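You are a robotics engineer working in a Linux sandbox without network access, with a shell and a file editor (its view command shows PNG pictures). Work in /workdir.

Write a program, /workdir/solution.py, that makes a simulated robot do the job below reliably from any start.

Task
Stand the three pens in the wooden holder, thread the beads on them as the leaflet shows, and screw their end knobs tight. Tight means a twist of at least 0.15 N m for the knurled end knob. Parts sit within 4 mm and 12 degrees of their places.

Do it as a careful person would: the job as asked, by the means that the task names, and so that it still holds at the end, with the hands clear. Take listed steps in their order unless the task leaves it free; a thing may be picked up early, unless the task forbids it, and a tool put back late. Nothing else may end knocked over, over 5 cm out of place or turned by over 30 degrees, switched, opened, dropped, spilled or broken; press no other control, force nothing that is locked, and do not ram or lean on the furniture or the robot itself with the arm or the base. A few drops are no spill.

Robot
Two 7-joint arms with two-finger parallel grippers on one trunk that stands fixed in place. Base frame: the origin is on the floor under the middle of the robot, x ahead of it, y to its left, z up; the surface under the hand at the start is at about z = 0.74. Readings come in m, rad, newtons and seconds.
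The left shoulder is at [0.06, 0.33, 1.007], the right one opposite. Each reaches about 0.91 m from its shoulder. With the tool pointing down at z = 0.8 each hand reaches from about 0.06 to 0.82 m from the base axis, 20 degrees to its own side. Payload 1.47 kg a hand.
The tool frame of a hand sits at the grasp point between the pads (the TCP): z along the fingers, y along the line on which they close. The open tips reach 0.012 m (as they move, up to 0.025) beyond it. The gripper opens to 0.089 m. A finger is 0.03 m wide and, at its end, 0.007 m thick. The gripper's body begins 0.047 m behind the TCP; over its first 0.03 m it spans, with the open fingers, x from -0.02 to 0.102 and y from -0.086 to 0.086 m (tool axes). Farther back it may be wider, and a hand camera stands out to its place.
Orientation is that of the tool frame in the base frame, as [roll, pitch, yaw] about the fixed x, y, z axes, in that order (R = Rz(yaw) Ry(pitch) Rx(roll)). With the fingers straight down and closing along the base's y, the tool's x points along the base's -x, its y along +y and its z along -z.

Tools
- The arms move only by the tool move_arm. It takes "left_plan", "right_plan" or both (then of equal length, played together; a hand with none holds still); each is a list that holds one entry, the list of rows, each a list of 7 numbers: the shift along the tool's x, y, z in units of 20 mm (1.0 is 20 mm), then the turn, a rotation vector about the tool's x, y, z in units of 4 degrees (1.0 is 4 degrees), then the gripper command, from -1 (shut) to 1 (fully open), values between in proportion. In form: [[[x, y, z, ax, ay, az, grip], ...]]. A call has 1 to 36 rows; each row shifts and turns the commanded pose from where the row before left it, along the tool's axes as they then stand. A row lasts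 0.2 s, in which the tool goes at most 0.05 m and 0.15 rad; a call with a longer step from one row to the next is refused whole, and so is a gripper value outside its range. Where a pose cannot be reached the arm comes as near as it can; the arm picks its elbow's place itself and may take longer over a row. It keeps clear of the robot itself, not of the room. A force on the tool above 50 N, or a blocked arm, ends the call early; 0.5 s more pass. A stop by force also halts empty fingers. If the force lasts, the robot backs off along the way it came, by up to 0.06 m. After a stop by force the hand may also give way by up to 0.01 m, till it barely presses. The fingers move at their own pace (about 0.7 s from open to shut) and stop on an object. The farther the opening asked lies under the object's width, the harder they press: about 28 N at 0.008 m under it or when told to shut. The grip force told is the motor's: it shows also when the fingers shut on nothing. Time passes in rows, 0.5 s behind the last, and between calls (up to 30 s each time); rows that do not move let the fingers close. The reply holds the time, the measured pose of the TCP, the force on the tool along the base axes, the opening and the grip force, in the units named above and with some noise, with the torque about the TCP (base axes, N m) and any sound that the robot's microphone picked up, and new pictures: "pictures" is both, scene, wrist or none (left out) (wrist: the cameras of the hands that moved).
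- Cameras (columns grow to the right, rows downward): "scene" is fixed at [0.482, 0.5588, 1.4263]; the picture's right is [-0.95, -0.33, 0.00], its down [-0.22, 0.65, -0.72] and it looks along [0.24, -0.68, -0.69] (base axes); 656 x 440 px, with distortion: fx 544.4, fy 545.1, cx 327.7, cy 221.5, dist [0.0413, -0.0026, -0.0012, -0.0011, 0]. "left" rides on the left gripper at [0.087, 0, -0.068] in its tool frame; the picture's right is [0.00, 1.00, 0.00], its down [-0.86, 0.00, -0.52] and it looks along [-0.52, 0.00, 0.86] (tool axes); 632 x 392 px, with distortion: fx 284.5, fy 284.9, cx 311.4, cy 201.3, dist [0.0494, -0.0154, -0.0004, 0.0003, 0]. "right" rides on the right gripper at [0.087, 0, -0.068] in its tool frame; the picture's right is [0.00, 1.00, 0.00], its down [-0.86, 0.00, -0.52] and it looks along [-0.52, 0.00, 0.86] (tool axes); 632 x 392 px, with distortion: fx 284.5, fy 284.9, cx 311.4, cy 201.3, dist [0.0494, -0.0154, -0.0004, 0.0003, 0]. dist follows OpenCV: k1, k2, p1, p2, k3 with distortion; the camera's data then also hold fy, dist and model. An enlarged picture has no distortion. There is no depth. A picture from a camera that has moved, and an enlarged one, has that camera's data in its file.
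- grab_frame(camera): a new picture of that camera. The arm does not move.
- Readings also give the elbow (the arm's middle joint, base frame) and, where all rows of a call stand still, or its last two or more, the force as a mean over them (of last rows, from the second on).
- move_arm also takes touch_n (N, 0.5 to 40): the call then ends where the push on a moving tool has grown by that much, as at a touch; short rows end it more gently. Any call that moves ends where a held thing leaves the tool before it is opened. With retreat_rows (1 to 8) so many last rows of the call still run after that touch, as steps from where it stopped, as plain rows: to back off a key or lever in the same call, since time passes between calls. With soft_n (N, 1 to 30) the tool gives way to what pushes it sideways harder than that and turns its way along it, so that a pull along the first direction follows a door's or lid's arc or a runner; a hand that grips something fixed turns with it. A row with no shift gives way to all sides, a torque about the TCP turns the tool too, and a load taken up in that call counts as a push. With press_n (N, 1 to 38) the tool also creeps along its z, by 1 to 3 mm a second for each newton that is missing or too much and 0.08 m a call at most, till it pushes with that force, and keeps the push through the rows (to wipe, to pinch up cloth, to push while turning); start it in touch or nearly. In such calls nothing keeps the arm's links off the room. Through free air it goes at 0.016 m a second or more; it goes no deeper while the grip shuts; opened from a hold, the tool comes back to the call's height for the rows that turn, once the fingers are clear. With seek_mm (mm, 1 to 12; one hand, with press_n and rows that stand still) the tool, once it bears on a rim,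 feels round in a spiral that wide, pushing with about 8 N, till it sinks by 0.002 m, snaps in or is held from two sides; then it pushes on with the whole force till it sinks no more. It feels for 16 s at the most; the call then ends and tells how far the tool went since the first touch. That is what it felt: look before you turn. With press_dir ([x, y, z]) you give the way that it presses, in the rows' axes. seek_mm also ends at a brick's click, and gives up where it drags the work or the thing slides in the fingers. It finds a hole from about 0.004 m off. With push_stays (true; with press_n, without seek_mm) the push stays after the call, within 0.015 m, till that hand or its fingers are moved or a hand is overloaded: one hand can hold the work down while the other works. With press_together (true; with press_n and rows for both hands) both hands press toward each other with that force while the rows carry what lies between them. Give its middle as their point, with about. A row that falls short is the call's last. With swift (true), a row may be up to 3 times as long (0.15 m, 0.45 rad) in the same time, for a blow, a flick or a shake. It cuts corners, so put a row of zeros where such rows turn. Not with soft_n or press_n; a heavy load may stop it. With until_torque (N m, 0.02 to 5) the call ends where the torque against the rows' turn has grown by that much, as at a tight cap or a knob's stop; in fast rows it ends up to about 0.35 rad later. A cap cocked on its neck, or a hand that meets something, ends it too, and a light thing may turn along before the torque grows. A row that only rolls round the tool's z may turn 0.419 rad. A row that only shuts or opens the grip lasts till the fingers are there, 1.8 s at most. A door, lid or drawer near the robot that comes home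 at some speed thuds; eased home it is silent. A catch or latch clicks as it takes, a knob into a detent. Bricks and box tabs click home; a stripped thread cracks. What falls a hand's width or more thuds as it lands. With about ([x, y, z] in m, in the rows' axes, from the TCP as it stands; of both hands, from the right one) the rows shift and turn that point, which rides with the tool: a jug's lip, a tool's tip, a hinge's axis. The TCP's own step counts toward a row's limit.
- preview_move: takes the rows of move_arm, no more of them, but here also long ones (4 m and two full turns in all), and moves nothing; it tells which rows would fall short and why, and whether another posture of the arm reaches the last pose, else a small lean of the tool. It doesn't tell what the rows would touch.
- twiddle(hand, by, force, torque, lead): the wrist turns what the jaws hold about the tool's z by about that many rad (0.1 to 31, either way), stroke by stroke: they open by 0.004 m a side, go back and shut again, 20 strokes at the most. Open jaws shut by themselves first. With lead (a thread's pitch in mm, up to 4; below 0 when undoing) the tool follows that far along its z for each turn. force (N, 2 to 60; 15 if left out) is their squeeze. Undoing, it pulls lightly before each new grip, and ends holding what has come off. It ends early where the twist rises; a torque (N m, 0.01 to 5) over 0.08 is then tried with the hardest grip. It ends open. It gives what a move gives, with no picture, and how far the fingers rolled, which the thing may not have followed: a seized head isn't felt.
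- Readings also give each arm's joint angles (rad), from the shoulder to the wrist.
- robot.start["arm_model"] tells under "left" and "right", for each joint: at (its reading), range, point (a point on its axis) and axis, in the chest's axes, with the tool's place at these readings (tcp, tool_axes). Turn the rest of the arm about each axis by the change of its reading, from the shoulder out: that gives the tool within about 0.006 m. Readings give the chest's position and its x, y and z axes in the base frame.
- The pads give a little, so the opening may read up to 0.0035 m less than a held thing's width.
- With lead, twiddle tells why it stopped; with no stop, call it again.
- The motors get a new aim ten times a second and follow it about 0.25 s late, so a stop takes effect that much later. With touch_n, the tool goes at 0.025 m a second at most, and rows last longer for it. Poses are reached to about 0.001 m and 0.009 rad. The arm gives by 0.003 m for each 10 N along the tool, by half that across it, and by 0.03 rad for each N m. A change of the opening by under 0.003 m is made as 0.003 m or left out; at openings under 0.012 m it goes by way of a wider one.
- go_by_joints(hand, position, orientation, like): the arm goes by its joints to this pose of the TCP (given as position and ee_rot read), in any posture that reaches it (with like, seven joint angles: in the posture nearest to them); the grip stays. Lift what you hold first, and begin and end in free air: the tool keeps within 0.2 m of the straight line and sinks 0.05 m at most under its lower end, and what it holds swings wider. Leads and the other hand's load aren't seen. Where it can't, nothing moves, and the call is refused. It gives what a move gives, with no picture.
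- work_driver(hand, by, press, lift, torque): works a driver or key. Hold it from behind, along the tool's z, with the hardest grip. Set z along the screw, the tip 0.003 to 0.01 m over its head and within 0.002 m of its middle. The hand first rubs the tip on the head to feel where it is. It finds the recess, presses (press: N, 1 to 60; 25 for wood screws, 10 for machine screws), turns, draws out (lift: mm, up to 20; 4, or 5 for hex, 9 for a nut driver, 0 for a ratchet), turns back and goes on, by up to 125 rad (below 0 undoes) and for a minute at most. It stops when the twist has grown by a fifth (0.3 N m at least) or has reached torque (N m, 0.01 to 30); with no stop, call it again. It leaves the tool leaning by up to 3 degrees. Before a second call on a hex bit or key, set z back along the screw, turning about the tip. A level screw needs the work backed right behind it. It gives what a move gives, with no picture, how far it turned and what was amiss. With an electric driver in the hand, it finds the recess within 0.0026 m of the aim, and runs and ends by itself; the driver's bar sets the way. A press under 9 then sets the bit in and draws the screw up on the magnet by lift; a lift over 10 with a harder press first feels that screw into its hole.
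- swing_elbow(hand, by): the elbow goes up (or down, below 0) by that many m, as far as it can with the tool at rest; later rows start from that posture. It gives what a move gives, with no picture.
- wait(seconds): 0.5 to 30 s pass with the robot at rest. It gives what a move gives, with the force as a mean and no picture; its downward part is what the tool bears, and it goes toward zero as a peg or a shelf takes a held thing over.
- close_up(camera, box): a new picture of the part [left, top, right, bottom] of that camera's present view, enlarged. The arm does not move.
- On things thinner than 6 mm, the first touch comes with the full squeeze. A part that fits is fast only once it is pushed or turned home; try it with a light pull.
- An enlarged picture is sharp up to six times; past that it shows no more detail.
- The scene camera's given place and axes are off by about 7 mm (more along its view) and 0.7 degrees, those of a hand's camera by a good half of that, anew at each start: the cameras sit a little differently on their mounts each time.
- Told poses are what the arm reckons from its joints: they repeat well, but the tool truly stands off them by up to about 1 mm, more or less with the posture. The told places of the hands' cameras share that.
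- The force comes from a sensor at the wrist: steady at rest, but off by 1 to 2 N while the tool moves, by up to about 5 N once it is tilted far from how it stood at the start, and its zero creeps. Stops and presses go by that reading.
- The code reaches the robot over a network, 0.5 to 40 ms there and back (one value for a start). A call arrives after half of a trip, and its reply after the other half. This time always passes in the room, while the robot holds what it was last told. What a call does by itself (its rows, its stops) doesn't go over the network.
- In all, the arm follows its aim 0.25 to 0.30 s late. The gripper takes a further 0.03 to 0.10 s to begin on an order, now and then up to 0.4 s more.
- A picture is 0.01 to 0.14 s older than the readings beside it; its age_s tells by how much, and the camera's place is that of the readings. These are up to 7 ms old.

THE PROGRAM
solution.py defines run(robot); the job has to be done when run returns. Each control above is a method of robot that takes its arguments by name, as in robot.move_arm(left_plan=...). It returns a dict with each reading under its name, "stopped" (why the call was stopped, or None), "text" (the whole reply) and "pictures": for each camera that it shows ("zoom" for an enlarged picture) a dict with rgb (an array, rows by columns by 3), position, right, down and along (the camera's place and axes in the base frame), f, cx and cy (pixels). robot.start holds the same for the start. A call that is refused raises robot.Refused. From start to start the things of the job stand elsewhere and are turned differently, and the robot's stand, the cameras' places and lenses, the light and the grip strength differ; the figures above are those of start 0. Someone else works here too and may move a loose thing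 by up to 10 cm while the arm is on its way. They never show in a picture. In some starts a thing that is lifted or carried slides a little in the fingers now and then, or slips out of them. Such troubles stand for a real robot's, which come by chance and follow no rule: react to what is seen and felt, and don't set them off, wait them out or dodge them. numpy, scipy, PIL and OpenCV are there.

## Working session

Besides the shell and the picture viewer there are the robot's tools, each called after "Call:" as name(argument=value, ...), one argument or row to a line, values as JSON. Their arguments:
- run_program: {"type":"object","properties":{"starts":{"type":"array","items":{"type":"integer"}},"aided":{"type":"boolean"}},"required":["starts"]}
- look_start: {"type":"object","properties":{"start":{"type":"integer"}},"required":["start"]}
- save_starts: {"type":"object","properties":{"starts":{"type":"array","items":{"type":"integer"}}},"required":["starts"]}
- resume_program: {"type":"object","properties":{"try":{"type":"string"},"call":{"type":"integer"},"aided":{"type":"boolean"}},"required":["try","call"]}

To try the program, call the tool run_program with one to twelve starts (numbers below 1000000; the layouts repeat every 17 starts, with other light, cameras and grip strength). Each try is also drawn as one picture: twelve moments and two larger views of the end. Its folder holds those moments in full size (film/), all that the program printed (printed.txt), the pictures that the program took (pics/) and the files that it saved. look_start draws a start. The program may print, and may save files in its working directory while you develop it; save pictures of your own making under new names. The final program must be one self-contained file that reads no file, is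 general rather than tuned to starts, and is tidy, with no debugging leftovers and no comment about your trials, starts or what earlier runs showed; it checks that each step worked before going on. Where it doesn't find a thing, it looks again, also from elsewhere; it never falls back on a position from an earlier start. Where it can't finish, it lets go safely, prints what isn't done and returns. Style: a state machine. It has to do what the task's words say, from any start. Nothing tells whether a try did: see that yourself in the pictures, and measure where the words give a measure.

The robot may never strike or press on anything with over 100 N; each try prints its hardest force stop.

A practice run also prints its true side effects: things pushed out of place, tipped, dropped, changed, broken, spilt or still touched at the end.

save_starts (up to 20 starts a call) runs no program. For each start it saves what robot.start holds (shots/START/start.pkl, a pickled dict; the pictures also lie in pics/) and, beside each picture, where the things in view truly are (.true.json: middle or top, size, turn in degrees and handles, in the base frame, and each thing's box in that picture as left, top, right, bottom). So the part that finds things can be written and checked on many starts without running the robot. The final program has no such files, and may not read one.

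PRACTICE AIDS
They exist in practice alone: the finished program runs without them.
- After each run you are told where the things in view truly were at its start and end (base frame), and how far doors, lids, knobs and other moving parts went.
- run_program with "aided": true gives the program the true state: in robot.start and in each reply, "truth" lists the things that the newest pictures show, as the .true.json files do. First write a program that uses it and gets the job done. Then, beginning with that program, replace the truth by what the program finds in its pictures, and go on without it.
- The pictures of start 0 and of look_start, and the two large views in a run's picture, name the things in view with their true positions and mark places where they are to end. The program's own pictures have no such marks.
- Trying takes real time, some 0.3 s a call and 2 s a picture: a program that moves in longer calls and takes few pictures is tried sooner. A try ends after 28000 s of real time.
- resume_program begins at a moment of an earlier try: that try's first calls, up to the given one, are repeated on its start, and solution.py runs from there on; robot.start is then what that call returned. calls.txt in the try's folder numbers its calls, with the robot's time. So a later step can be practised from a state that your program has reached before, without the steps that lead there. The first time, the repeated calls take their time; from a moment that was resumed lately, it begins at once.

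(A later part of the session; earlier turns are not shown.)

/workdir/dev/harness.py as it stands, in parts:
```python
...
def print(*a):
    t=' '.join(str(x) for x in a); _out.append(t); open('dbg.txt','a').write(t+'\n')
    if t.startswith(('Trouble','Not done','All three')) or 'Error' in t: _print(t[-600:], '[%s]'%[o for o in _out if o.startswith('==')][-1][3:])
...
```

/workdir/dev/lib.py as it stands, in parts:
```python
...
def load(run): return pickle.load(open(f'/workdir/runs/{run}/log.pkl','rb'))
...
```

```bash
cd /workdir && cat dev/harness.py dev/build.py dev/ed.py dev/lib.py dev/show.py dev/x1.py; ls dev runs
```

```text
# ---- dev recorder
import pickle as _pk, sys as _sys, traceback as _tb
np.set_printoptions(precision=3, suppress=True, linewidth=200)
_out=[]; _print=print
def print(*a):
    t=' '.join(str(x) for x in a); _out.append(t); open('dbg.txt','a').write(t+'\n')
    if t.startswith(('Trouble','Not done','All three')) or 'Error' in t: _print(t[-600:], '[%s]'%[o for o in _out if o.startswith('==')][-1][3:])
class Rec:
    def __init__(s,robot): s._r=robot; s.start=robot.start; s.Refused=robot.Refused; s.log=[]; s.n=0; s.job=None; s.margin={}; s.snaps={}
    def __getattr__(s,name):
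        f=getattr(s._r,name)
        def g(**k):
            r=f(**k); s.n+=1
            if s.job:
                fr=_sys._getframe(1); st=[]
                while fr:
                    if isinstance(fr.f_locals.get('self'),Job) and fr.f_code.co_name not in('run','<genexpr>','<listcomp>'): st.append(fr.f_code.co_name)
                    fr=fr.f_back
                tag='/'.join(st[::-1])
                for c,p in (r.get('pictures') or {}).items():
                    h=getattr(s.job,k.get('camera',c),s.job.hand); p=dict(p); p['rgb']=cv2.imencode('.jpg',p['rgb'],[1,97,cv2.IMWRITE_JPEG_SAMPLING_FACTOR,cv2.IMWRITE_JPEG_SAMPLING_FACTOR_444])[1]
                    P=lambda q: q and (q.p,q.R); part=s.job.part
                    s.log.append(dict(tag=tag,n=s.n,cam=h.name,pic=p,truth=r.get('truth'),fix=P(h.fix),mount=P(h.mount),table=h.table,width=h.width,held=P(h.held),holder=P(s.job.holder),part=part and part.name,pose=part and P(part.pose),hole=part and part.hole))
                for hn in ('left','right'):
                    if hn+'_joint angles' in r:
                        q=np.array(r[hn+'_joint angles']); rg=np.array(s.job.robot_start['arm_model'][hn]['range']); m=np.minimum(q-rg[:,0],rg[:,1]-q)
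                        ey=abs(r[hn+'_elbow'][1])
                        if ey>s.margin.get(hn+' elbow',(0,))[0]: s.margin[hn+' elbow']=(round(ey,3),s.n,tag)
                        if m.min()<s.margin.get(hn,(9,))[0]: s.margin[hn]=(round(float(m.min()),2),'q%d'%(m.argmin()+1),s.n,tag)
            if r.get('stopped'):
                if 'as was asked' not in r['stopped'] and 'amount asked' not in r['stopped']: print('   [call %d %s stopped: %s]'%(s.n,name,r['stopped']))
            elif 'out of reach' in r['text']: print('   [call %d %s]'%(s.n,[l for l in r['text'].split('\n') if 'out of reach' in l]))
            for l in r['text'].split('\n'):
                if 'sound' in l.lower() and 'no sound' not in l.lower() and name!='close_up' and name!='grab_frame': print('   [call %d %s]'%(s.n,l[:150]))
            return r
        return g
def _snap(job,state):
    hs=[{k:v for k,v in h.__dict__.items() if k not in('robot','blank','reading')} for h in job.hands]
    def enc(o):
        if isinstance(o,Pose): return ('Pose',o.p,o.R)
        if isinstance(o,View): return None
        if isinstance(o,Turned): return ('Shape',[ROUND,FLOWER,KNOB].index(o))
        if isinstance(o,Hand): return ('Hand',o.name)
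        if isinstance(o,Part): return ('Part',o.name)
        if isinstance(o,dict): return {k:enc(v) for k,v in o.items()}
        if isinstance(o,list): return [enc(v) for v in o]
        return o
    return dict(state=state.__name__,hands=enc(hs),parts=[enc(p.__dict__) for p in job.parts],job=enc({k:v for k,v in job.__dict__.items() if k not in('left','right','hands','parts','robot_start') and not callable(v) or isinstance(v,Pose)}))
def _restore(job,sn):
    def dec(o):
        if isinstance(o,tuple) and o and isinstance(o[0],str):
            if o[0]=='Pose': return Pose(o[1],o[2])
            if o[0]=='Shape': return [ROUND,FLOWER,KNOB][o[1]]
            if o[0]=='Hand': return getattr(job,o[1])
            if o[0]=='Part': return [p for p in job.parts if p.name==o[1]][0]
        if isinstance(o,dict): return {k:dec(v) for k,v in o.items()}
        if isinstance(o,list): return [dec(v) for v in o]
        return o
    for h,d in zip(job.hands,sn['hands']): h.__dict__.update(dec(d))
    by={p.name:p for p in job.parts}; job.parts=[by[d['name']] for d in sn['parts']]
    for p,d in zip(job.parts,sn['parts']): p.__dict__.update(dec(d))
    job.__dict__.update(dec(sn['job'])); return getattr(job,sn['state'])
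def run(robot):
    rec=Rec(robot); state=None; now=robot.start
    if RESUME:
        old=_pk.loads(__import__('zlib').decompress(__import__('base64').b64decode(RESUME))); rec.start=old['start']; rec.n=old['n']
        for c in ('left','right'): rec.start['pictures'][c]['rgb']=np.zeros((392,632,3),np.uint8)
    job=Job(rec); job.robot_start=rec.start; rec.job=job
    if RESUME:
        state=_restore(job,old['snap'])
        r=rec.wait(seconds=0.5)
        for h in job.hands: h.reading=r
    def wrapped(name):
        f=getattr(job,name)
        def g():
            rec.snaps[rec.n]=_snap(job,f); print('== %d %s %s t=%.0f'%(rec.n,name,job.part.name if job.part else '',max(h.reading['clock'] for h in job.hands))); return f()
        g.__name__=name; return g
    for name in STATES: 
        if hasattr(job,name): setattr(job,name,wrapped(name))
    try: job.run(state and getattr(job,state.__name__))
    except Exception: print(_tb.format_exc()[-900:])
    print('margins',rec.margin,'t',max(h.reading['clock'] for h in job.hands))
    _pk.dump(dict(start=rec.start,log=rec.log,snaps=rec.snaps),open('log.pkl','wb'))
STATES='survey find_holder fetch_holder calibrate find_part pick_pen stand_pen pick_turned thread_bead lay_down start_knob run_down tighten_knob recover give_up finish'.split()
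def rounded(d): return {str(k):round(v,2) for k,v in sorted(d.items())}
"""build.py final | dev [run call] [extra.py]"""
import sys,os,re,pickle,zlib,base64
os.chdir('/workdir')
src=''.join(open('dev/'+f).read() for f in sorted(os.listdir('dev')) if re.match(r'p\d_.*\.py$',f))
a=sys.argv[1:]
if a[0]=='final': src=''.join(l for l in src.splitlines(True) if '#DBG' not in l)
if a[0]=='dev':
    extra=[x for x in a if x.endswith('.py')]; a=[x for x in a if x not in extra]
    src+=open('dev/harness.py').read()
    res=''
    if len(a)>1:
        d=pickle.load(open(f'runs/{a[1]}/log.pkl','rb')); n=int(a[2]); st=dict(d['start']); st.pop('truth',None)
        st['pictures']={c:{k:v for k,v in st['pictures'][c].items() if k!='rgb'} for c in ('left','right')}
        res=base64.b64encode(zlib.compress(pickle.dumps(dict(start=st,n=n,snap=d['snaps'][n])))).decode()
    src+=f'RESUME={res!r}\n'
    for x in extra: src+=open(x).read()
open('solution.py','w').write(src); compile(src,'solution.py','exec'); print(len(src.split('\n')),'lines')
def sub(f,a,b,n=1):
    f='/workdir/dev/'+[x for x in __import__('os').listdir('/workdir/dev') if x.startswith(f)][0]
    s=open(f).read(); assert s.count(a)>=1,(f,a); assert n==0 or s.count(a)==n,(f,a,s.count(a)); open(f,'w').write(s.replace(a,b))
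import os,re
_parts=[f for f in sorted(os.listdir('/workdir/dev')) if re.match(r'p\d_.*\.py$',f)]
for _f in _parts: exec(compile(open('/workdir/dev/'+_f).read(),_f,'exec'))
exec(open('/workdir/dev/tools.py').read())
def load(run): return pickle.load(open(f'/workdir/runs/{run}/log.pkl','rb'))
def table_of(d,cam):
    e=[e for e in d['log'] if e['tag']=='survey' and e['cam']==cam][0]
    return np.median(View(e['pic']).colours(np.array([[x,y,0.74] for x in np.arange(0.40,0.5,0.01) for y in np.arange(-0.45,0.35,0.01)])),0)
def tpose(t): return upright(t['centre'],t['yaw']*DEG)
def rgb_of(e):
    r=e['pic']['rgb']; return r if r.ndim==3 else cv2.imdecode(r,1)
def PP(x): return x and Pose(*x)
def view_of(e): return View(dict(e['pic'],rgb=rgb_of(e)),PP(e['fix']),PP(e['mount']),e['table'],e['width'])

def rounded(d): return {str(k):round(v,2) for k,v in sorted(d.items())}
exec(open('/workdir/dev/lib.py').read())
d=load(sys.argv[1]); cols=int(sys.argv[2]); sc=float(sys.argv[3])
if len(sys.argv)==4:
    for i,e in enumerate(d['log']): print(i,e['tag'],e['n'],e['cam'],rgb_of(e).shape,round(e['pic']['f']))
    sys.exit()
ims=[]
for a in sys.argv[4:]:
    for i in (range(int(a.split('-')[0]),int(a.split('-')[1])+1) if '-' in a else [int(a)]):
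        e=d['log'][i]; im=bright(rgb_of(e)).copy(); cv2.putText(im,f"{i} #{e['n']} {e['tag'].split('/')[-1]} {e.get('part')}",(3,18),0,0.6,(255,0,0),2); ims.append(im)
tile(ims,cols,sc=sc)
def tighten_knob(self):
    turner,keeper,part=self.left,self.right,self.part
    for h in self.hands: h.aim=h.pose
    keeper.opening=0; turner.opening=O=0.028; self.hand=turner
    def tr():
        r=turner.robot.grab_frame(camera='left'); t=r.get('truth') or []
        ax=self.on_axis(part,0)
        return [int(x['yaw']) for x in t if norm(np.array(x['centre'][:2])-ax[:2])<0.012 and x['name'][:4] in('pink','knur','yell','red ')]
    knob=self.see_threaded(turner,part)
    ray=knob.p-(turner.pose*turner.mount*turner.fix).p
    knob=knob.p+ray*(part.seat-knob.p[2])/ray[2]
    def trial(T,step,ang=40,dz=0,tag=''):
        turner.go(self.on_knob(turner,knob+UP*dz*MM,140*DEG if ang>0 else 60*DEG),step=0.004); turner.grip(0)
        a,st=turner.roll(ang*DEG,step,until_torque=T); r=turner.reading
        t=(r['left_ft_torque'][2],r['left_grip_width']); turner.grip(O)
        _print(tag,'T',T,'step',step,'dz',dz,'turned',round(a/DEG),'STOP' if st else '-',t,tr())
    trial(0.5,0.4,150,1,'tight'); trial(0.5,0.4,150,1,'tight')
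    for T in (0.03,0.06): trial(T,0.06,30,-13,'bead')
    trial(0.12,0.06,30,1,'knob'); trial(0.12,0.06,-20,1,'undo')
    trial(0.5,0.12,100,-3,'deep')
    for T in (0.03,0.06): trial(T,0.06,30,-13,'bead')
    trial(0.1,0.06,30,1,'knob'); trial(0.14,0.06,30,1,'knob'); trial(0.1,0.06,-20,1,'undo'); trial(0.5,0.4,-100,1,'undo')
    trial(0.5,0.2,200,-3,'deep'); trial(0.5,0.2,100,-3,'deep')
    for T in (0.03,0.06,0.1): trial(T,0.06,30,-13,'bead')
    trial(0.5,0.4,-100,1,'undo')
    _print(turner.reading['text'][-900:])
Job.tighten_knob=tighten_knob
dev:
a1.py
a2.py
base0.py
build.py
e1.py
e2.py
e3.py
e4.py
e5.py
e6.py
e7.py
ed.py
fix.pkl
harness.py
k1.py
k2.py
k3.py
kin.py
lib.py
p1_geom.py
p2_view.py
p3_holder.py
p4_parts.py
p5_hand.py
p6_bench.py
p7_job.py
rec.py
show.py
t1.py
t2.py
t3.py
t4.py
t5.py
t6.py
t7.py
tools.py
x1.py
x2.py

runs:
002_start12
003_start4
004_start4
005_start4
006_start4
007_start4
008_start4
009_start4
010_start0
010_start23
010_start46
011_start4
012_start4
013_start4
014_start4
015_start4
016_start4
017_start4
018_start4
019_start4
020_start0
021_start0
021_start12
021_start4
021_start6
022_start0
022_start4
023_start4
024_start4
025_start4
026_start4
```

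```bash
cd /workdir && grep -l twiddle runs/*/calls.txt; for f in $(grep -l twiddle runs/*/calls.txt); do echo == $f; grep twiddle $f | cut -c1-260 | head -12; done; grep -l twiddle dev/*.py; cat dev/x2.py; for r in 023 024 025 026; do echo == $r; cat runs/${r}_start4/printed.txt | cut -c1-260 | head -40; done
```

```text
runs/014_start4/calls.txt
runs/015_start4/calls.txt
runs/016_start4/calls.txt
== runs/014_start4/calls.txt
312 460.9 s twiddle
315 482.7 s twiddle
318 503.6 s twiddle
== runs/015_start4/calls.txt
306 507.9 s twiddle
== runs/016_start4/calls.txt
306 507.8 s twiddle
309 564.6 s twiddle
312 589.6 s twiddle
def survey(self):
    L,R=self.hands
    for hand in self.hands:
        hand.opening = 0.026
        hand.go(Pose([0.44, 0.22 * hand.side, 1.0], tool_axes(-hand.side * 90 * DEG)))
    self.park(L); self.park(R)
    H=upright([0.42,0.02,HOLDER_TOP],22*DEG)
    for k in (-1,0,1):
        p=H(HOLES[k])
        ax=tool_axes(82*DEG,85*DEG)
        g=Pose(at_height(p,0.812)-ax[:,2]*0.016,ax)
        back=g*Pose([0,0,-0.06])
        if k==-1:
            print(R.move(Pose(back.p+[0,-0.08,0.06],tool_axes(82*DEG,30*DEG)),back))
        print(R.move(back,g,step=0.015),'R',R.read('joint angles'),R.read('elbow'),R.read('contact_force'))
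        for az in (100,40,-20):
            T=Pose(at_height(p,0.906),tool_axes(az*DEG))
            if az==100: L.move(T.shifted(UP*0.04))
            print(L.move(T,step=0.015),'L',L.read('joint angles'),(L.pose.p-T.p)/MM,(R.pose.p-g.p)/MM,L.read('contact_force'),R.read('contact_force'))
            if k==0:
                L.robot.grab_frame(camera='scene'); R.look(); L.look()
        if k==1: return None
        L.move(T.shifted(UP*0.04)); R.move(back)
Job.survey=survey
== 023
grip az 92.6 T 0.0 -0.15 F [1.4, 0.3, 0.2] w 0.0137 0.012 27.6 [('pink', -103.0), ('whit', -34.0), ('red ', -1.0), ('yell', -16.0), ('knur', 117.0)]
A az 80.6 T 0.09 -0.24 F [1.5, 0.4, 0.4] w 0.0137 0.012 28.1 [('pink', -103.0), ('whit', -35.0), ('red ', -2.0), ('yell', -16.0), ('knur', 106.0)]
A az 68.8 T 0.09 -0.23 F [0.9, -0.1, 0.4] w 0.0137 0.012 28.4 [('pink', -103.0), ('whit', -35.0), ('red ', -2.0), ('yell', -16.0), ('knur', 104.0)]
A az 56.9 T 0.1 -0.3 F [1.0, 0.0, 0.2] w 0.0137 0.012 28.0 [('pink', -104.0), ('whit', -35.0), ('red ', -2.0), ('yell', -17.0), ('knur', 99.0)]
A az 44.8 T 0.11 -0.29 F [0.7, 0.2, -0.1] w 0.0139 0.012 27.5 [('pink', -104.0), ('whit', -35.0), ('red ', -2.0), ('yell', -17.0), ('knur', 97.0)]
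A az 32.7 T 0.1 -0.28 F [1.9, -0.7, -0.1] w 0.0139 0.012 28.1 [('pink', -104.0), ('whit', -35.0), ('red ', -3.0), ('yell', -17.0), ('knur', 91.0)]
A az 20.7 T 0.11 -0.28 F [1.3, -0.3, 0.1] w 0.0139 0.012 27.5 [('pink', -104.0), ('whit', -35.0), ('red ', -3.0), ('yell', -18.0), ('knur', 87.0)]
A az 8.6 T 0.1 -0.25 F [1.4, 0.1, -0.4] w 0.0137 0.012 27.8 [('pink', -104.0), ('whit', -35.0), ('red ', -3.0), ('yell', -18.0), ('knur', 87.0)]
A az -3.5 T 0.11 -0.3 F [1.0, -0.2, 0.3] w 0.0139 0.012 27.1 [('pink', -104.0), ('whit', -35.0), ('red ', -3.0), ('yell', -18.0), ('knur', 87.0)]
A az -15.2 T 0.12 -0.34 F [1.2, -0.3, 0.0] w 0.0137 0.012 28.0 [('pink', -104.0), ('whit', -36.0), ('red ', -3.0), ('yell', -18.0), ('knur', 86.0)]
A az -27.4 T 0.11 -0.3 F [1.2, 0.3, 0.3] w 0.0139 0.012 28.2 [('pink', -104.0), ('whit', -36.0), ('red ', -4.0), ('yell', -19.0), ('knur', 85.0)]
A az -39.5 T 0.09 -0.23 F [1.1, 0.1, 0.3] w 0.0137 0.012 27.5 [('pink', -104.0), ('whit', -36.0), ('red ', -4.0), ('yell', -19.0), ('knur', 85.0)]
A az -51.5 T 0.12 -0.34 F [1.4, -0.3, -0.1] w 0.0137 0.012 27.9 [('pink', -104.0), ('whit', -36.0), ('red ', -4.0), ('yell', -19.0), ('knur', 84.0)]
A az -63.0 T 0.1 -0.28 F [0.8, 0.5, 0.3] w 0.0137 0.012 27.7 [('pink', -104.0), ('whit', -36.0), ('red ', -4.0), ('yell', -19.0), ('knur', 84.0)]
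A az -75.5 T 0.12 -0.29 F [1.3, 0.0, 0.3] w 0.0137 0.012 27.8 [('pink', -104.0), ('whit', -36.0), ('red ', -4.0), ('yell', -20.0), ('knur', 83.0)]
wait az -75.6 T 0.02 -0.24 F [1.3, -0.2, 0.2] w 0.0137 0.012 27.6 [('pink', -104.0), ('whit', -36.0), ('red ', -4.0), ('yell', -20.0), ('knur', 83.0)]
open az -75.6 T 0.0 -0.18 F [1.1, 0.1, 0.0] w 0.024 0.012 0.1 [('pink', -104.0), ('whit', -36.0), ('red ', -4.0), ('yell', -20.0), ('knur', 83.0)]
== 024
[-103, 117]
T 0.06 step 0.03 dz 0 turned 0 STOP (-0.05, 0.0137, 0.0) [-103, 116]
T 0.09 step 0.03 dz 0 turned 3 STOP (-0.07, 0.0137, 0.2) [-103, 113]
T 0.12 step 0.03 dz 0 turned 11 STOP (-0.09, 0.0137, 0.1) [-104, 103]
T 0.14 step 0.03 dz 0 turned 7 STOP (-0.09, 0.0137, 0.3) [-104, 95]
T 0.16 step 0.03 dz 0 turned 40 - (0.1, 0.0139, 0.0) [-104, 89]
T 0.18 step 0.03 dz 0 turned 40 - (0.07, 0.0137, 0.3) [-105, 86]
T 0.16 step 0.12 dz 0 turned 23 STOP (-0.05, 0.0137, 0.2) [-105, 85]
T 0.18 step 0.12 dz 0 turned 90 - (0.08, 0.0137, 0.4) [-105, 83]
T 0.2 step 0.12 dz 0 turned 90 - (0.07, 0.0137, 0.3) [-105, 81]
T 0.16 step 0.4 dz 0 turned 21 STOP (-0.09, 0.0137, -0.3) [-105, 85]
T 0.18 step 0.4 dz 0 turned 28 STOP (-0.04, 0.0137, 0.0) [-106, 79]
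T 0.2 step 0.4 dz 0 turned 180 - (0.09, 0.0137, -0.1) [-106, 75]
T 0.22 step 0.4 dz 0 turned 180 - (0.04, 0.0137, 0.1) [-106, 73]
T 0.25 step 0.4 dz 0 turned 180 - (0.07, 0.0137, -0.2) [-106, 72]
T 0.2 step 0.4 dz -1.5 turned 180 - (0.03, 0.0139, -0.3) [-106, 3]
T 0.2 step 0.4 dz -3 turned 180 - (0.12, 0.0137, 0.4) [-106, -161]
T 0.2 step 0.4 dz 2 turned 180 - (0.09, 0.0139, 0.0) [-106, -161]
T 0.2 step 0.4 dz 4 turned 180 - (0.13, 0.0139, 0.1) [-106, -161]
== 025
[-103, -1, -16, 117]
T 0.09 step 0.04 dz -3 (0.01, 0.4, np.float64(14.2)) turned 60 - (0.02, 0.0137, 0.3) [-104, -11, -26, 58]
T 0.12 step 0.04 dz -3 (0.0, 1.3, np.float64(14.3)) turned 60 - (0.05, 0.0137, 0.0) [-104, -20, -35, -2]
T 0.14 step 0.04 dz -3 (0.0, 0.3, np.float64(14.2)) turned 60 - (0.05, 0.0137, 0.8) [-104, -35, -49, -60]
T 0.16 step 0.04 dz -3 (0.0, 0.2, np.float64(14.3)) turned 60 - (0.06, 0.0137, 0.4) [-104, -46, -61, -112]
T 0.18 step 0.04 dz -3 (0.0, 0.2, np.float64(14.3)) turned 60 - (0.05, 0.0137, 0.2) [-104, -58, -75, -158]
T 0.2 step 0.04 dz -3 (0.01, -0.2, np.float64(13.9)) turned 60 - (0.13, 0.0137, 0.3) [-105, -69, -86, -178]
T 0.16 step 0.12 dz -3 (0.0, -0.3, np.float64(13.9)) turned 16 STOP (-0.03, 0.0137, 0.4) [-105, -69, -86, -177]
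T 0.18 step 0.12 dz -3 (-0.02, -0.2, np.float64(14.1)) turned 60 - (0.14, 0.0137, 0.3) [-105, -70, -87, -178]
T 0.2 step 0.12 dz -3 (0.01, -0.2, np.float64(14.1)) turned 60 - (0.14, 0.0137, -0.2) [-105, -70, -87, -178]
T 0.1 step 0.06 dz 0 (-0.01, 0.0, np.float64(16.0)) turned -1 STOP (0.08, 0.0137, 0.2) [-105, -70, -87, -178]
T 0.14 step 0.06 dz 0 (0.03, -0.2, np.float64(16.9)) turned -17 STOP (0.07, 0.0137, -0.3) [-104, -70, -87, -177]
T 0.17 step 0.06 dz 0 (0.02, -0.1, np.float64(17.0)) turned -40 - (-0.08, 0.0137, 0.0) [-104, -69, -86, -176]
T 0.1 step 0.06 dz -3 (0.02, 0.0, np.float64(13.6)) turned -1 STOP (0.07, 0.0137, 0.4) [-104, -69, -86, -175]
T 0.14 step 0.06 dz -3 (0.01, 0.0, np.float64(13.7)) turned -40 - (-0.06, 0.0137, 0.1) [-104, -62, -78, -140]
T 0.17 step 0.06 dz -3 (-0.01, 0.0, np.float64(14.1)) turned -40 - (-0.05, 0.0137, 0.2) [-104, -56, -72, -100]
== 026
tight T 0.5 step 0.4 dz 1 turned 150 - (0.09, 0.0139) [-104, -2, -17, 79]
tight T 0.5 step 0.4 dz 1 turned 150 - (0.1, 0.0139) [-104, -3, -17, 76]
bead T 0.03 step 0.06 dz -13 turned 0 STOP (-0.03, 0.0192) [-104, -3, -18, 76]
bead T 0.06 step 0.06 dz -13 turned 0 STOP (-0.04, 0.0192) [-104, -3, -18, 75]
knob T 0.12 step 0.06 dz 1 turned 9 STOP (-0.07, 0.0137) [-104, -3, -18, 75]
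undo T 0.12 step 0.06 dz 1 turned -11 STOP (0.05, 0.0139) [-104, -3, -18, 76]
deep T 0.5 step 0.12 dz -3 turned 100 - (0.04, 0.0137) [-104, -7, -22, -22]
bead T 0.03 step 0.06 dz -13 turned 1 STOP (-0.05, 0.0192) [-104, -7, -22, -22]
bead T 0.06 step 0.06 dz -13 turned 0 STOP (-0.05, 0.0192) [-104, -8, -23, -23]
knob T 0.1 step 0.06 dz 1 turned 1 STOP (-0.09, 0.0137) [-105, -8, -24, -23]
knob T 0.14 step 0.06 dz 1 turned 30 - (0.1, 0.0137) [-105, -8, -24, -23]
undo T 0.1 step 0.06 dz 1 turned -1 STOP (0.11, 0.0137) [-105, -8, -24, -23]
undo T 0.5 step 0.4 dz 1 turned -100 - (-0.1, 0.0139) [-104, -8, -23, -22]
deep T 0.5 step 0.2 dz -3 turned 200 - (0.12, 0.0139) [-104, -14, -30, -177]
deep T 0.5 step 0.2 dz -3 turned 100 - (0.12, 0.0137) [-105, -14, -30, -177]
bead T 0.03 step 0.06 dz -13 turned 0 STOP (-0.06, 0.0187) [-105, -15, -30, -177]
bead T 0.06 step 0.06 dz -13 turned 1 STOP (-0.05, 0.0187) [-105, -15, -30, -177]
bead T 0.1 step 0.06 dz -13 turned 0 STOP (-0.06, 0.0187) [-105, -15, -31, -177]
undo T 0.5 step 0.4 dz 1 turned -100 - (-0.12, 0.0139) [-104, -14, -30, -176]
04, -0.0001, 0.9068]
left_ee_rot: [3.14, 0.0, 1.958]
left_contact_force: [1.1, -0.1, -0.2]
left_mean force: [1.49, -0.1, -0.28]
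left_ft_torque: [0.0, 0.15, 0.0]
left_grip_width: 0.0281
left_grasp_force: 0.0
left_joint angles: [-0.935, -1.173, 1.349, 2.129, 1.117, 1.534, 1.998]
left_elbow: [-0.056, 0.086, 1.131]
right_position: [0.3643, -0.0105, 0.8147]
right_ee_rot: [-3.142, -1.428, 1.845]
right_contact_force: [-1.2, -0.6, 1.8]
right_mean force: [-1.52, -0.44, 1.86]
right_ft_torque: [-0.3, -0.12, -0.19]
right_grip_width: 0.012
right_grasp_force: 28.2
right_joint angles: [2.583, -0.754, -2.321, 2.363, 1.213, 0.972, -2.787]
right_elbow: [0.273, -0.4171, 1.1959]
left joints allow a turn about the tool's z of: [6.283, -0.698]
chest position: [-0.0, -0.0001, 1.0069]
chest axes: [[1.0, 0.0, 0.0], [0.0, 1.0, 0.0], [0.0, 0.0, 1.0]]
```

```bash
cd /workdir && sed -n 118,135p dev/p6_bench.py; cat dev/kin.py; ls runs/026_start4 runs/022_start4 | head -40; cat dev/tools.py | head -60
```

```text
    def clear_spot(self, hand, wanted, size, shifts):
        """The pose nearest to the wanted one at which a patch of that size is bare table."""
        aside = 0.5 * hand.side if hand.held else 0.0
        self.travel(hand, hand.viewpoint(at_height(wanted.p, TABLE), 0.0, 0.34, aside, -0.22, 10 * DEG))
        plan = Plan(hand.look(), TABLE, wanted.p - 0.22, wanted.p + 0.22, 2 * MM)
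        busy = plan.edges() | ~plan.seen
        holder = plan.covered(np.vstack([holder_corners(self.holder, 0.02, z) for z in (0, -HOLDER_SIZE[2])]))
        busy = busy & ~holder if wanted is WORK_SPOT else busy | holder
        room = cv2.distanceTransform((~busy).astype(np.uint8), cv2.DIST_L2, 3) * plan.step
        patch = np.mgrid[-0.5:0.5:21j, -0.5:0.5:11j, 0:1].reshape(3, -1).T * [*size[:2], 0]

        def cost(shift):
            return norm(shift) + 20 * max(0.0, 0.014 - plan.at(room, wanted(patch) + shift).min())

        best = min((np.array([x, y, 0.0]) for x, y in itertools.product(*shifts)), key=cost)
        print('   spot', best, round(cost(best), 3), plan.at(room, wanted(patch) + best).min())  #DBG
        if plan.at(room, wanted(patch) + best).min() < 2 * MM:
            raise Trouble('there is no bare place on the table')
class Kin:
    def __init__(s, start, hand):
        m=start['arm_model'][hand]
        s.c=np.array(start['chest position']); s.A=np.array(start['chest axes']).T
        s.at=np.array(m['at']); s.rng=np.array(m['range']); s.pt=np.array(m['point']); s.ax=np.array(m['axis'])
        s.ax/=np.linalg.norm(s.ax,axis=1)[:,None]
        s.tcp=np.array(m['tcp']); s.R0=np.array(m['tool_axes']).T
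    def fk(s,q):
        R=s.A.copy(); t=s.c.copy(); P=[];A=[]
        for i in range(7):
            P.append(R@s.pt[i]+t); A.append(R@s.ax[i])
            Ri=cv2.Rodrigues(s.ax[i]*(q[i]-s.at[i]))[0]
            t=t+R@(s.pt[i]-Ri@s.pt[i]); R=R@Ri
        return R@s.tcp+t, R@s.R0, np.array(P), np.array(A)
    def ik(s,p,R,q0,n=80,pref=None):
        q=np.array(q0,float)
        for i in range(n):
            p1,R1,P,A=s.fk(q)
            e=np.r_[p-p1,0.3*cv2.Rodrigues(R@R1.T)[0].ravel()]
            if np.linalg.norm(e)<2e-5 and (pref is None or i>20): break
            J=np.vstack([np.cross(A,p1-P).T,0.3*A.T])
            Ji=J.T@np.linalg.inv(J@J.T+1e-4*np.eye(6))
            d=Ji@e
            if pref is not None and i<=20: d+=0.3*(np.eye(7)-Ji@J)@(pref-q)
            d*=min(1,0.3/max(1e-9,np.abs(d).max()))
            q=np.clip(q+d,s.rng[:,0]+0.03,s.rng[:,1]-0.03)
        return q,np.linalg.norm(e)
    def best(s,p,R,qnow,side,tries=24,seed=0):
        rng=np.random.default_rng(seed); out=[]
        for t in range(tries):
            q0=np.array(qnow,float) if t==0 else np.array([rng.uniform(-1,1.5),rng.uniform(0,1),rng.uniform(-1,1),rng.uniform(1,2.4),rng.uniform(-3,3),rng.uniform(0.5,2),rng.uniform(-3,3)])
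            q,e=s.ik(p,R,q0)
            if e>2e-4: continue
            P=s.fk(q)[2]
            margin=np.minimum(q-s.rng[:,0],s.rng[:,1]-q).min()
            c=0.1*np.abs(q-qnow).sum()+3*max(0,0.4-margin)-3*(P[3][2]-1.2)-3*min(P[4][2],0.95)+5*max(0,0.25-side*P[3][1])+2*max(0,0.4-abs(q[5]))
            out.append((c,q))
        out.sort(key=lambda a:a[0]); return out[0][1] if out else None
def goj(g,h,p,R):
    K=Kin(g.r.start,h); p=np.array(p,float)
    q=K.best(p,R,np.array(g.last[h+'_joint angles']),1 if h=='left' else -1)
    try:
        r=g.call('go_by_joints',hand=h,position=[float(v) for v in p],orientation=[float(v) for v in Rot.from_matrix(R).as_euler('xyz')],like=[float(v) for v in q])
    except g.r.Refused as e:
        print('REFUSED',e,q); return
    p1,R1=g.pose(h)
    print(g.n,h,'goj',p,'err',(p1-p)*1000,np.degrees(logR(R.T@R1)),'want',q,'q',g.last[h+'_joint angles'],g.last['clock'])
    return r
runs/022_start4:
calls.txt
dbg.txt
film
film.png
log.pkl
pics
printed.txt
solution.py

runs/026_start4:
calls.txt
dbg.txt
film
film.png
log.pkl
pics
printed.txt
solution.py
import pickle, glob, sys, json
from PIL import Image
np.set_printoptions(precision=3, suppress=True, linewidth=170)
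def bright(im): return np.clip(im.astype(float)*min(3,230/np.percentile(im,99)),0,255).astype(np.uint8)
def draw(view,outline,pose,hidden=None,im=None,col=(0,255,0),text=None):
    im=bright(view.rgb).copy() if im is None else im
    t=Trace(view,outline,pose,hidden)
    for uv,a in zip(t.uv,t.along):
        cv2.line(im,tuple(np.round((uv-1.5*a)*16).astype(int)),tuple(np.round((uv+1.5*a)*16).astype(int)),col,1,cv2.LINE_AA,4)
    if text: cv2.putText(im,text,(3,14),0,0.45,(255,0,0),1)
    return im
def tile(ims,cols=3,out='v/a.png',sc=1):
    if sc!=1: ims=[cv2.resize(i,None,fx=sc,fy=sc,interpolation=cv2.INTER_AREA if sc<1 else cv2.INTER_CUBIC) for i in ims]
    H=max(i.shape[0] for i in ims);W=max(i.shape[1] for i in ims)
    ims=[np.pad(i,((0,H-i.shape[0]),(0,W-i.shape[1]),(0,0))) for i in ims]
    while len(ims)%cols: ims.append(np.zeros_like(ims[0]))
    Image.fromarray(np.vstack([np.hstack(ims[i:i+cols]) for i in range(0,len(ims),cols)])).save(out)
```

```bash
cd /workdir && for r in 014 015 016; do echo == $r; grep -n -i -A3 twiddle runs/${r}_start4/solution.py | head -40; echo; grep -i -B1 -A3 "roll\|twiddle" runs/${r}_start4/printed.txt | cut -c1-420 | head -50; done
```

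```text
== 014
1383:        hand.call('twiddle',hand='left',by=3.0,lead=1.0,torque=0.06)
1384:        rep('twiddle'); print([l for l in hand.reading['text'].split('\n') if not l.startswith(('left_','right_','chest','clock'))])
1385-        hand.look(touching(hand.held.p),0.05)
1386-        try: self.measure_turned(hand,part)
1387-        except Trouble as e: print(e)

   held [-0.479  0.02  17.962] [-0.324 -0.111 -0.014] [ 0.019 -0.034 -0.999] {'flat': 0.88, 'shoulder': 0.63, 'rim': 0.81} 0.0139
twiddle [ 0.325 -0.801 -4.349] az 116.0 F [0.5, -0.4, -0.1] T [0.04, 0.07, 0.01] w 0.0216 0.0 t 460.9 None
['fingers rolled: 3.002', 'strokes: 2']
   held [ 0.43   0.735 17.117] [ 0.909  0.715 -0.844] [ 0.045  0.025 -0.999] {'flat': 0.88, 'shoulder': 0.56, 'rim': 0.65} 0.0216
twiddle [-0.375 -1.901 -4.549] az 123.8 F [0.6, 0.0, 0.3] T [-0.02, 0.09, 0.0] w 0.0221 0.0 t 482.7 None
['fingers rolled: 3.002', 'strokes: 3']
   held [-2.455  0.434 17.33 ] [-2.885 -0.301  0.213] [ 0.025  0.018 -1.   ] {'flat': 0.85, 'shoulder': 0.51, 'rim': 0.65} 0.0221
twiddle [ 0.125 -1.501 -5.049] az 132.0 F [0.7, -0.1, 0.2] T [0.0, 0.11, 0.0] w 0.0221 0.1 t 503.6 None
['fingers rolled: 3.002', 'strokes: 3']
   held [-1.278  0.242 16.901] [ 1.177 -0.192 -0.429] [ 0.035  0.02  -0.999] {'flat': 0.82, 'shoulder': 0.46, 'rim': 0.66} 0.0221
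margins {'left': (0.31, 'q7', 312, 'screw_knob'), 'right': (0.72, 'q4', 299, '')}
== 015
1380:        hand.call('twiddle',hand='left',by=31.0 if k==0 else 15,lead=0.5,torque=0.22)
1381:        rep('twiddle'); print([l for l in hand.reading['text'].split('\n') if not l.startswith(('left_','right_','chest','clock'))], [k for k in hand.reading if not k.startswith(('left_','right_','chest','clock'))])
1382-        tr()
1383-        try: self.measure_turned(hand,part)
1384-        except Trouble as e: print(e)

touch [ 0.947 -0.533 -2.939] az 30.9 F [0.4, -0.2, 0.9] T [-0.05, 0.14, 0.01] w 0.0137 27.7 t 446.1 stopped in row 9 (left hand): the force on the tool changed by as much as was asked; the commanded pose now lies on the row's line, as far along as the tool got
twiddle [ 0.647  2.067 -4.539] az -224.5 F [0.9, -0.1, 0.2] T [0.0, 0.12, 0.01] w 0.0216 0.1 t 507.9 None
['fingers rolled: 20.595', 'strokes: 7'] ['stopped', 'text', 'fingers rolled', 'strokes', 'truth', 'pictures']
n(state and getattr(job,state.__name__))
         ~~~~~~~^^^^^^^^^^^^^^^^^^^^^^^^^^^^^^^^^^^^^^^
  File "solution.py", line 886, in run
== 016
1380:        hand.call('twiddle',hand='left',by=31.0 if k==0 else 15,lead=0.5,torque=0.22)
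1381:        rep('twiddle'); print([l for l in hand.reading['text'].split('\n') if not l.startswith(('left_','right_','chest','clock'))])
1382-        tr()
1383-        try: self.measure_turned(hand,part)
1384-        except Trouble as e: print(e)

touch [ 0.787 -0.743 -2.951] az 30.9 F [0.7, -0.2, 0.8] T [-0.04, 0.16, 0.01] w 0.0137 28.0 t 446.2 stopped in row 10 (left hand): the force on the tool changed by as much as was asked; the commanded pose now lies on the row's line, as far along as the tool got
twiddle [-1.213  0.757 -5.451] az -224.9 F [0.8, -0.1, 0.1] T [0.0, 0.11, 0.01] w 0.0216 0.1 t 507.8 None
['fingers rolled: 20.595', 'strokes: 7']
     {'name': 'wooden pen holder', 'centre': [0.419, 0.021, 0.761], 'yaw': 28.0, 'tilt': 0, 'foot_top_z': [0.74, 0.782]}
     {'name': 'knurled end knob', 'centre': [0.371, -0.008, 0.89], 'yaw': 55.0, 'tilt': 2, 'foot_top_z': [0.881, 0.898]}
   held [-3.973  0.672 17.803] [-3.565  0.469 -0.241] [ 0.013  0.009 -1.   ] {'rim': 0.57, 'shoulder': 0.48, 'flat': 0.85} 0.0216
twiddle [-2.113  2.257 -7.851] az -184.9 F [0.8, 0.2, 0.1] T [-0.05, 0.12, 0.0] w 0.0221 0.1 t 564.6 None
['fingers rolled: 14.992', 'strokes: 6']
     {'name': 'wooden pen holder', 'centre': [0.419, 0.021, 0.761], 'yaw': 28.0, 'tilt': 0, 'foot_top_z': [0.74, 0.782]}
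     {'name': 'knurled end knob', 'centre': [0.368, -0.006, 0.888], 'yaw': -79.0, 'tilt': 1, 'foot_top_z': [0.88, 0.896]}
   held [-2.438  0.299 17.057] [ 1.535 -0.374 -0.747] [ 0.018  0.014 -1.   ] {'rim': 0.63, 'shoulder': 0.44, 'flat': 0.86} 0.0221
   [call 312 twiddle stopped: it turns too hard, or the strokes slip, at about 0.14 N m]
twiddle [-1.813  2.557 -7.951] az -177.4 F [1.1, 0.0, 0.5] T [-0.02, 0.17, 0.0] w 0.0216 0.1 t 589.6 it turns too hard, or the strokes slip, at about 0.14 N m
['fingers rolled: 2.793', 'strokes: 3', 'stopped: it turns too hard, or the strokes slip, at about 0.14 N m']
     {'name': 'wooden pen holder', 'centre': [0.419, 0.021, 0.761], 'yaw': 28.0, 'tilt': 0, 'foot_top_z': [0.74, 0.782]}
     {'name': 'knurled end knob', 'centre': [0.37, -0.006, 0.888], 'yaw': 96.0, 'tilt': 0, 'foot_top_z': [0.88, 0.896]}
   held [-3.096 -0.161 16.847] [-0.658 -0.46  -0.21 ] [ 0.017  0.01  -1.   ] {'rim': 0.62, 'shoulder': 0.44, 'flat': 0.77} 0.0216
```

```bash
cd /workdir && grep -h "stroke\|tighten\|keeper\|depth" runs/022_start*/dbg.txt | cut -c1-220 | head -50; python - <<'E'
import pickle,numpy as np
np.set_printoptions(precision=3,suppress=True,linewidth=160)
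s=pickle.load(open('shots/0/start.pkl','rb'))
print(np.array(s['arm_model']['right']['range']).T)
for i in range(17):
    s=pickle.load(open(f'shots/{i}/start.pkl','rb'))
    print(i,np.array(s['right_joint angles']),s['right_elbow'],s['right_position'],np.array(s['left_joint angles'])[[0,1,2,6]],s['left_position'])
E
```

```text
   depth 1.79 [-0.219 -0.281 -1.792]
   stroke 3.5 stopped in row 3 (left hand): the torque grew by the amount asked; the [0.0, 0.06, -0.01] [0.0, -0.6, 0.9]
== 395 tighten_knob knob of the pink pen t=537
   keeper 0.012 [-5.7, 0.8, 3.1] [0.18, 0.75, 0.084, 1.927, 1.443, 1.415, -2.667] [0.2931, -0.2828, 1.1859]
   tighten 2.09 None 0.02 [0.06, -0.01, 0.02] [-0.41, -0.26, -0.77] [-3.5, 2.6, 1.6] 0.012
   tighten 2.09 None 0.01 [0.01, -0.03, 0.01] [-0.41, -0.26, -0.77] [-3.8, 2.9, 2.0] 0.012
   tighten 2.09 None 0.03 [0.03, -0.01, 0.02] [-0.41, -0.26, -0.77] [-3.4, 2.5, 1.0] 0.012
   tighten 2.09 None 0.03 [0.04, 0.03, 0.02] [-0.41, -0.26, -0.77] [-2.7, 2.4, 1.8] 0.012
   tighten 2.09 None 0.01 [0.09, 0.03, 0.02] [-0.41, -0.26, -0.77] [-3.7, 3.3, 2.4] 0.012
   stroke 8.8 None [0.14, -0.01, 0.0] [1.1, -0.3, 0.1]
   stroke 14.0 None [0.07, 0.03, 0.01] [0.5, 0.1, 0.0]
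   stroke 19.2 None [0.1, 0.05, 0.02] [0.6, -0.3, 0.6]
   stroke 24.5 None [0.07, 0.03, 0.02] [0.5, 0.1, 0.1]
   stroke 27.1 stopped in row 8 (left hand): the torque grew by the amount asked; the [0.09, 0.04, 0.0] [0.4, -0.4, 0.2]
== 468 tighten_knob knob of the pink pen t=706
   keeper 0.012 [-5.9, 1.1, 3.2] [0.19, 0.75, 0.075, 1.923, 1.447, 1.421, -2.662] [0.293, -0.2811, 1.186]
   tighten 2.09 None 0.11 [0.1, 0.03, 0.11] [-0.41, -0.26, -0.75] [0.0, -0.5, 0.2] 0.012
   tighten 2.09 None 0.11 [0.05, 0.02, 0.11] [-0.41, -0.26, -0.75] [0.1, -0.2, 0.5] 0.012
   tighten 2.09 None 0.1 [0.05, 0.08, 0.12] [-0.41, -0.26, -0.75] [0.2, -0.1, 0.2] 0.012
   tighten 2.09 None 0.13 [0.03, 0.02, 0.14] [-0.41, -0.26, -0.75] [0.2, -0.2, 0.2] 0.012
   tighten 2.09 None 0.05 [0.18, 0.09, 0.07] [-0.41, -0.26, -0.75] [1.1, 0.1, 0.0] 0.012
   stroke 27.2 stopped in row 2 (left hand): the torque grew by the amount asked; the [0.0, 0.11, 0.01] [0.4, 0.2, 0.3]
== 520 tighten_knob knob of the pink pen t=842
margins {'left elbow': (0.548, 138, 'stand_pen'), 'left': (0.16, 'q1', 643, 'find_holder/travel'), 'right elbow': (0.457, 396, 'tighten_knob/use/park/travel'), 'right': (0.39, 'q7', 505, 'tighten_knob/withdraw')} t 1175.
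   depth 1.21 [ 1.03  -0.673 -1.212]
   stroke 8.4 None [0.04, 0.12, 0.01] [0.6, -0.5, 0.2]
   stroke 13.6 None [0.01, 0.1, 0.01] [0.5, -0.1, 0.5]
   stroke 18.8 None [0.02, 0.12, 0.01] [0.7, -0.1, 0.0]
   stroke 24.1 None [-0.01, 0.1, 0.01] [0.7, 0.0, 0.1]
   stroke 29.3 None [-0.04, 0.19, 0.02] [1.0, 0.2, 0.3]
   stroke 34.6 None [0.01, 0.08, 0.02] [0.6, 0.3, 0.1]
   stroke 37.8 stopped in row 23 (left hand): the torque grew by the amount asked; th [0.0, 0.14, 0.03] [0.7, 0.1, 0.5]
== 403 tighten_knob knob of the pink pen t=580
   stroke 37.9 stopped in row 2 (right hand): the torque grew by the amount asked; th [0.02, 0.02, -0.01] [0.2, -0.2, 0.5]
== 421 tighten_knob knob of the pink pen t=613
   keeper 0.012 [-0.9, -0.1, 2.6] [2.588, -0.754, -2.328, 2.36, 1.21, 0.979, -2.787] [0.2728, -0.4171, 1.196]
   tighten 2.09 None 0.06 [0.12, 0.08, 0.07] [-0.3, -0.14, -0.17] [1.2, 2.1, 0.5] 0.012
   tighten 2.09 None 0.11 [0.11, 0.08, 0.1] [-0.3, -0.14, -0.17] [1.7, 2.2, -0.2] 0.012
   tighten 2.09 None 0.09 [0.13, 0.11, 0.09] [-0.3, -0.14, -0.17] [1.4, 2.2, 0.1] 0.012
   tighten 2.09 None 0.1 [0.11, 0.09, 0.09] [-0.3, -0.14, -0.17] [0.7, 2.8, 0.2] 0.012
   tighten 2.09 None 0.05 [0.07, 0.09, 0.07] [-0.3, -0.14, -0.17] [2.7, 1.5, 0.0] 0.012
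   stroke 38.0 stopped in row 3 (left hand): the torque grew by the amount asked; the [-0.01, 0.15, 0.01] [1.3, 0.3, 0.2]
== 473 tighten_knob knob of the pink pen t=745
   keeper 0.012 [-0.9, -0.2, 2.7] [2.557, -0.775, -2.302, 2.363, 1.187, 0.96, -2.78] [0.273, -0.4241, 1.192]
   tighten 2.09 None 0.07 [0.06, 0.12, 0.07] [-0.3, -0.14, -0.21] [0.8, 0.8, -0.2] 0.012
   tighten 2.09 None 0.09 [0.03, 0.15, 0.1] [-0.3, -0.14, -0.21] [1.0, 1.0, 0.3] 0.012
   tighten 2.09 None 0.12 [0.07, 0.07, 0.11] [-0.3, -0.14, -0.21] [0.9, 2.5, 1.1] 0.012
   tighten 2.09 None 0.13 [0.09, 0.12, 0.13] [-0.3, -0.14, -0.21] [0.1, 1.7, 0.8] 0.012
   tighten 2.09 None 0.11 [0.13, 0.08, 0.11] [-0.3, -0.14, -0.21] [0.8, 2.5, 0.5] 0.012
   stroke 38.1 stopped in row 3 (left hand): the torque grew by the amount asked; the [-0.07, 0.1, 0.01] [1.0, 0.3, 0.4]
[[-3.054 -2.025 -3.054 -0.052 -3.054 -1.658 -3.054]
 [ 3.054  2.059  3.054  3.159  3.054  3.107  3.054]]
0 [ 1.414 -0.529 -0.808  2.042 -0.377  1.491 -2.431] [0.0791, -0.4509, 1.2782] [0.4189, -0.197, 1.0752] [ 0.684 -0.304 -0.262 -2.688] [0.4249, 0.1836, 1.0435]
1 [ 1.456 -0.461 -0.843  2.005 -0.344  1.463 -2.433] [0.088, -0.433, 1.2851] [0.4275, -0.1781, 1.0731] [ 0.684 -0.25  -0.246 -2.674] [0.4312, 0.1682, 1.0135]
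2 [ 1.449 -0.382 -0.888  2.126 -0.305  1.278 -2.454] [0.0909, -0.4131, 1.2911] [0.4345, -0.1606, 1.0166] [ 0.693 -0.204 -0.232 -2.658] [0.4372, 0.152, 1.0066]
3 [ 1.271 -0.812 -0.682  2.145 -0.478  1.669 -2.433] [0.037, -0.5161, 1.2379] [0.3717, -0.276, 1.0935] [ 0.709 -0.155 -0.222 -2.637] [0.4431, 0.1337, 1.0043]
4 [ 1.37  -0.618 -0.803  2.164 -0.433  1.449 -2.417] [0.069, -0.474, 1.267] [0.4087, -0.2173, 1.0484] [ 0.663 -0.361 -0.281 -2.709] [0.4148, 0.2062, 1.0236]
5 [ 1.393 -0.565 -0.803  2.087 -0.398  1.478 -2.428] [0.0751, -0.461, 1.2739] [0.4146, -0.2064, 1.0664] [ 0.934 -0.384 -0.288 -2.461] [0.3706, 0.1286, 1.0851]
6 [ 1.332 -0.696 -0.724  2.077 -0.44   1.62  -2.431] [0.056, -0.4921, 1.257] [0.3921, -0.2455, 1.0968] [ 0.862 -0.262 -0.187 -2.452] [0.3811, 0.089, 1.0924]
7 [ 1.395 -0.593 -0.833  2.18  -0.433  1.405 -2.409] [0.0751, -0.4691, 1.2699] [0.413, -0.2091, 1.0357] [ 1.093 -0.401 -0.668 -2.655] [0.4373, 0.2313, 1.0905]
8 [-0.747 -0.641 -0.105  2.344 -0.065  1.435  2.321] [-0.0411, -0.244, 1.273] [0.2451, -0.5592, 1.0572] [ 0.792 -0.155 -0.295 -2.621] [0.4437, 0.1308, 1.0122]
9 [ 1.422 -0.518 -0.82   2.049 -0.374  1.47  -2.428] [0.0808, -0.448, 1.2789] [0.4214, -0.1925, 1.0704] [ 0.658 -0.358 -0.26  -2.712] [0.4156, 0.2044, 1.0741]
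10 [-0.771 -0.621 -0.042  2.229 -0.024  1.532  2.339] [-0.0329, -0.2419, 1.276] [0.2577, -0.5471, 1.0939] [ 0.691 -0.269 -0.251 -2.676] [0.4296, 0.1717, 1.0479]
11 [ 1.477 -0.333 -0.897  2.061 -0.267  1.302 -2.463] [0.095, -0.3982, 1.295] [0.4389, -0.1461, 1.029] [ 1.141 -0.543 -0.89  -2.684] [0.4412, 0.3009, 1.0002]
12 [ 1.34  -0.646 -0.761  2.126 -0.429  1.52  -2.429] [0.0622, -0.4801, 1.264] [0.4023, -0.229, 1.0703] [ 1.063 -0.384 -0.382 -2.419] [0.3717, 0.1228, 1.085]
13 [ 0.382 -0.04   0.073  1.836  0.003  1.346 -2.686] [0.0961, -0.311, 1.3018] [0.4798, -0.1234, 1.0542] [ 1.026 -0.356 -0.543 -2.595] [0.424, 0.1858, 1.0643]
14 [-1.079  0.623  1.487  1.658 -0.627  1.45  -2.667] [0.189, -0.4589, 1.2422] [0.5864, -0.3053, 1.0168] [ 0.876 -0.194 -0.372 -2.616] [0.4415, 0.1396, 1.0626]
15 [ 1.452 -0.349 -0.867  2.032 -0.271  1.349 -2.464] [0.092, -0.402, 1.2939] [0.4374, -0.1513, 1.0449] [ 0.696 -0.223 -0.237 -2.658] [0.4357, 0.1562, 1.0311]
16 [ 1.388 -0.6   -0.827  2.182 -0.436  1.41  -2.409] [0.073, -0.471, 1.2689] [0.4119, -0.2113, 1.0363] [ 0.71  -0.14  -0.208 -2.625] [0.446, 0.1241, 1.0199]
```

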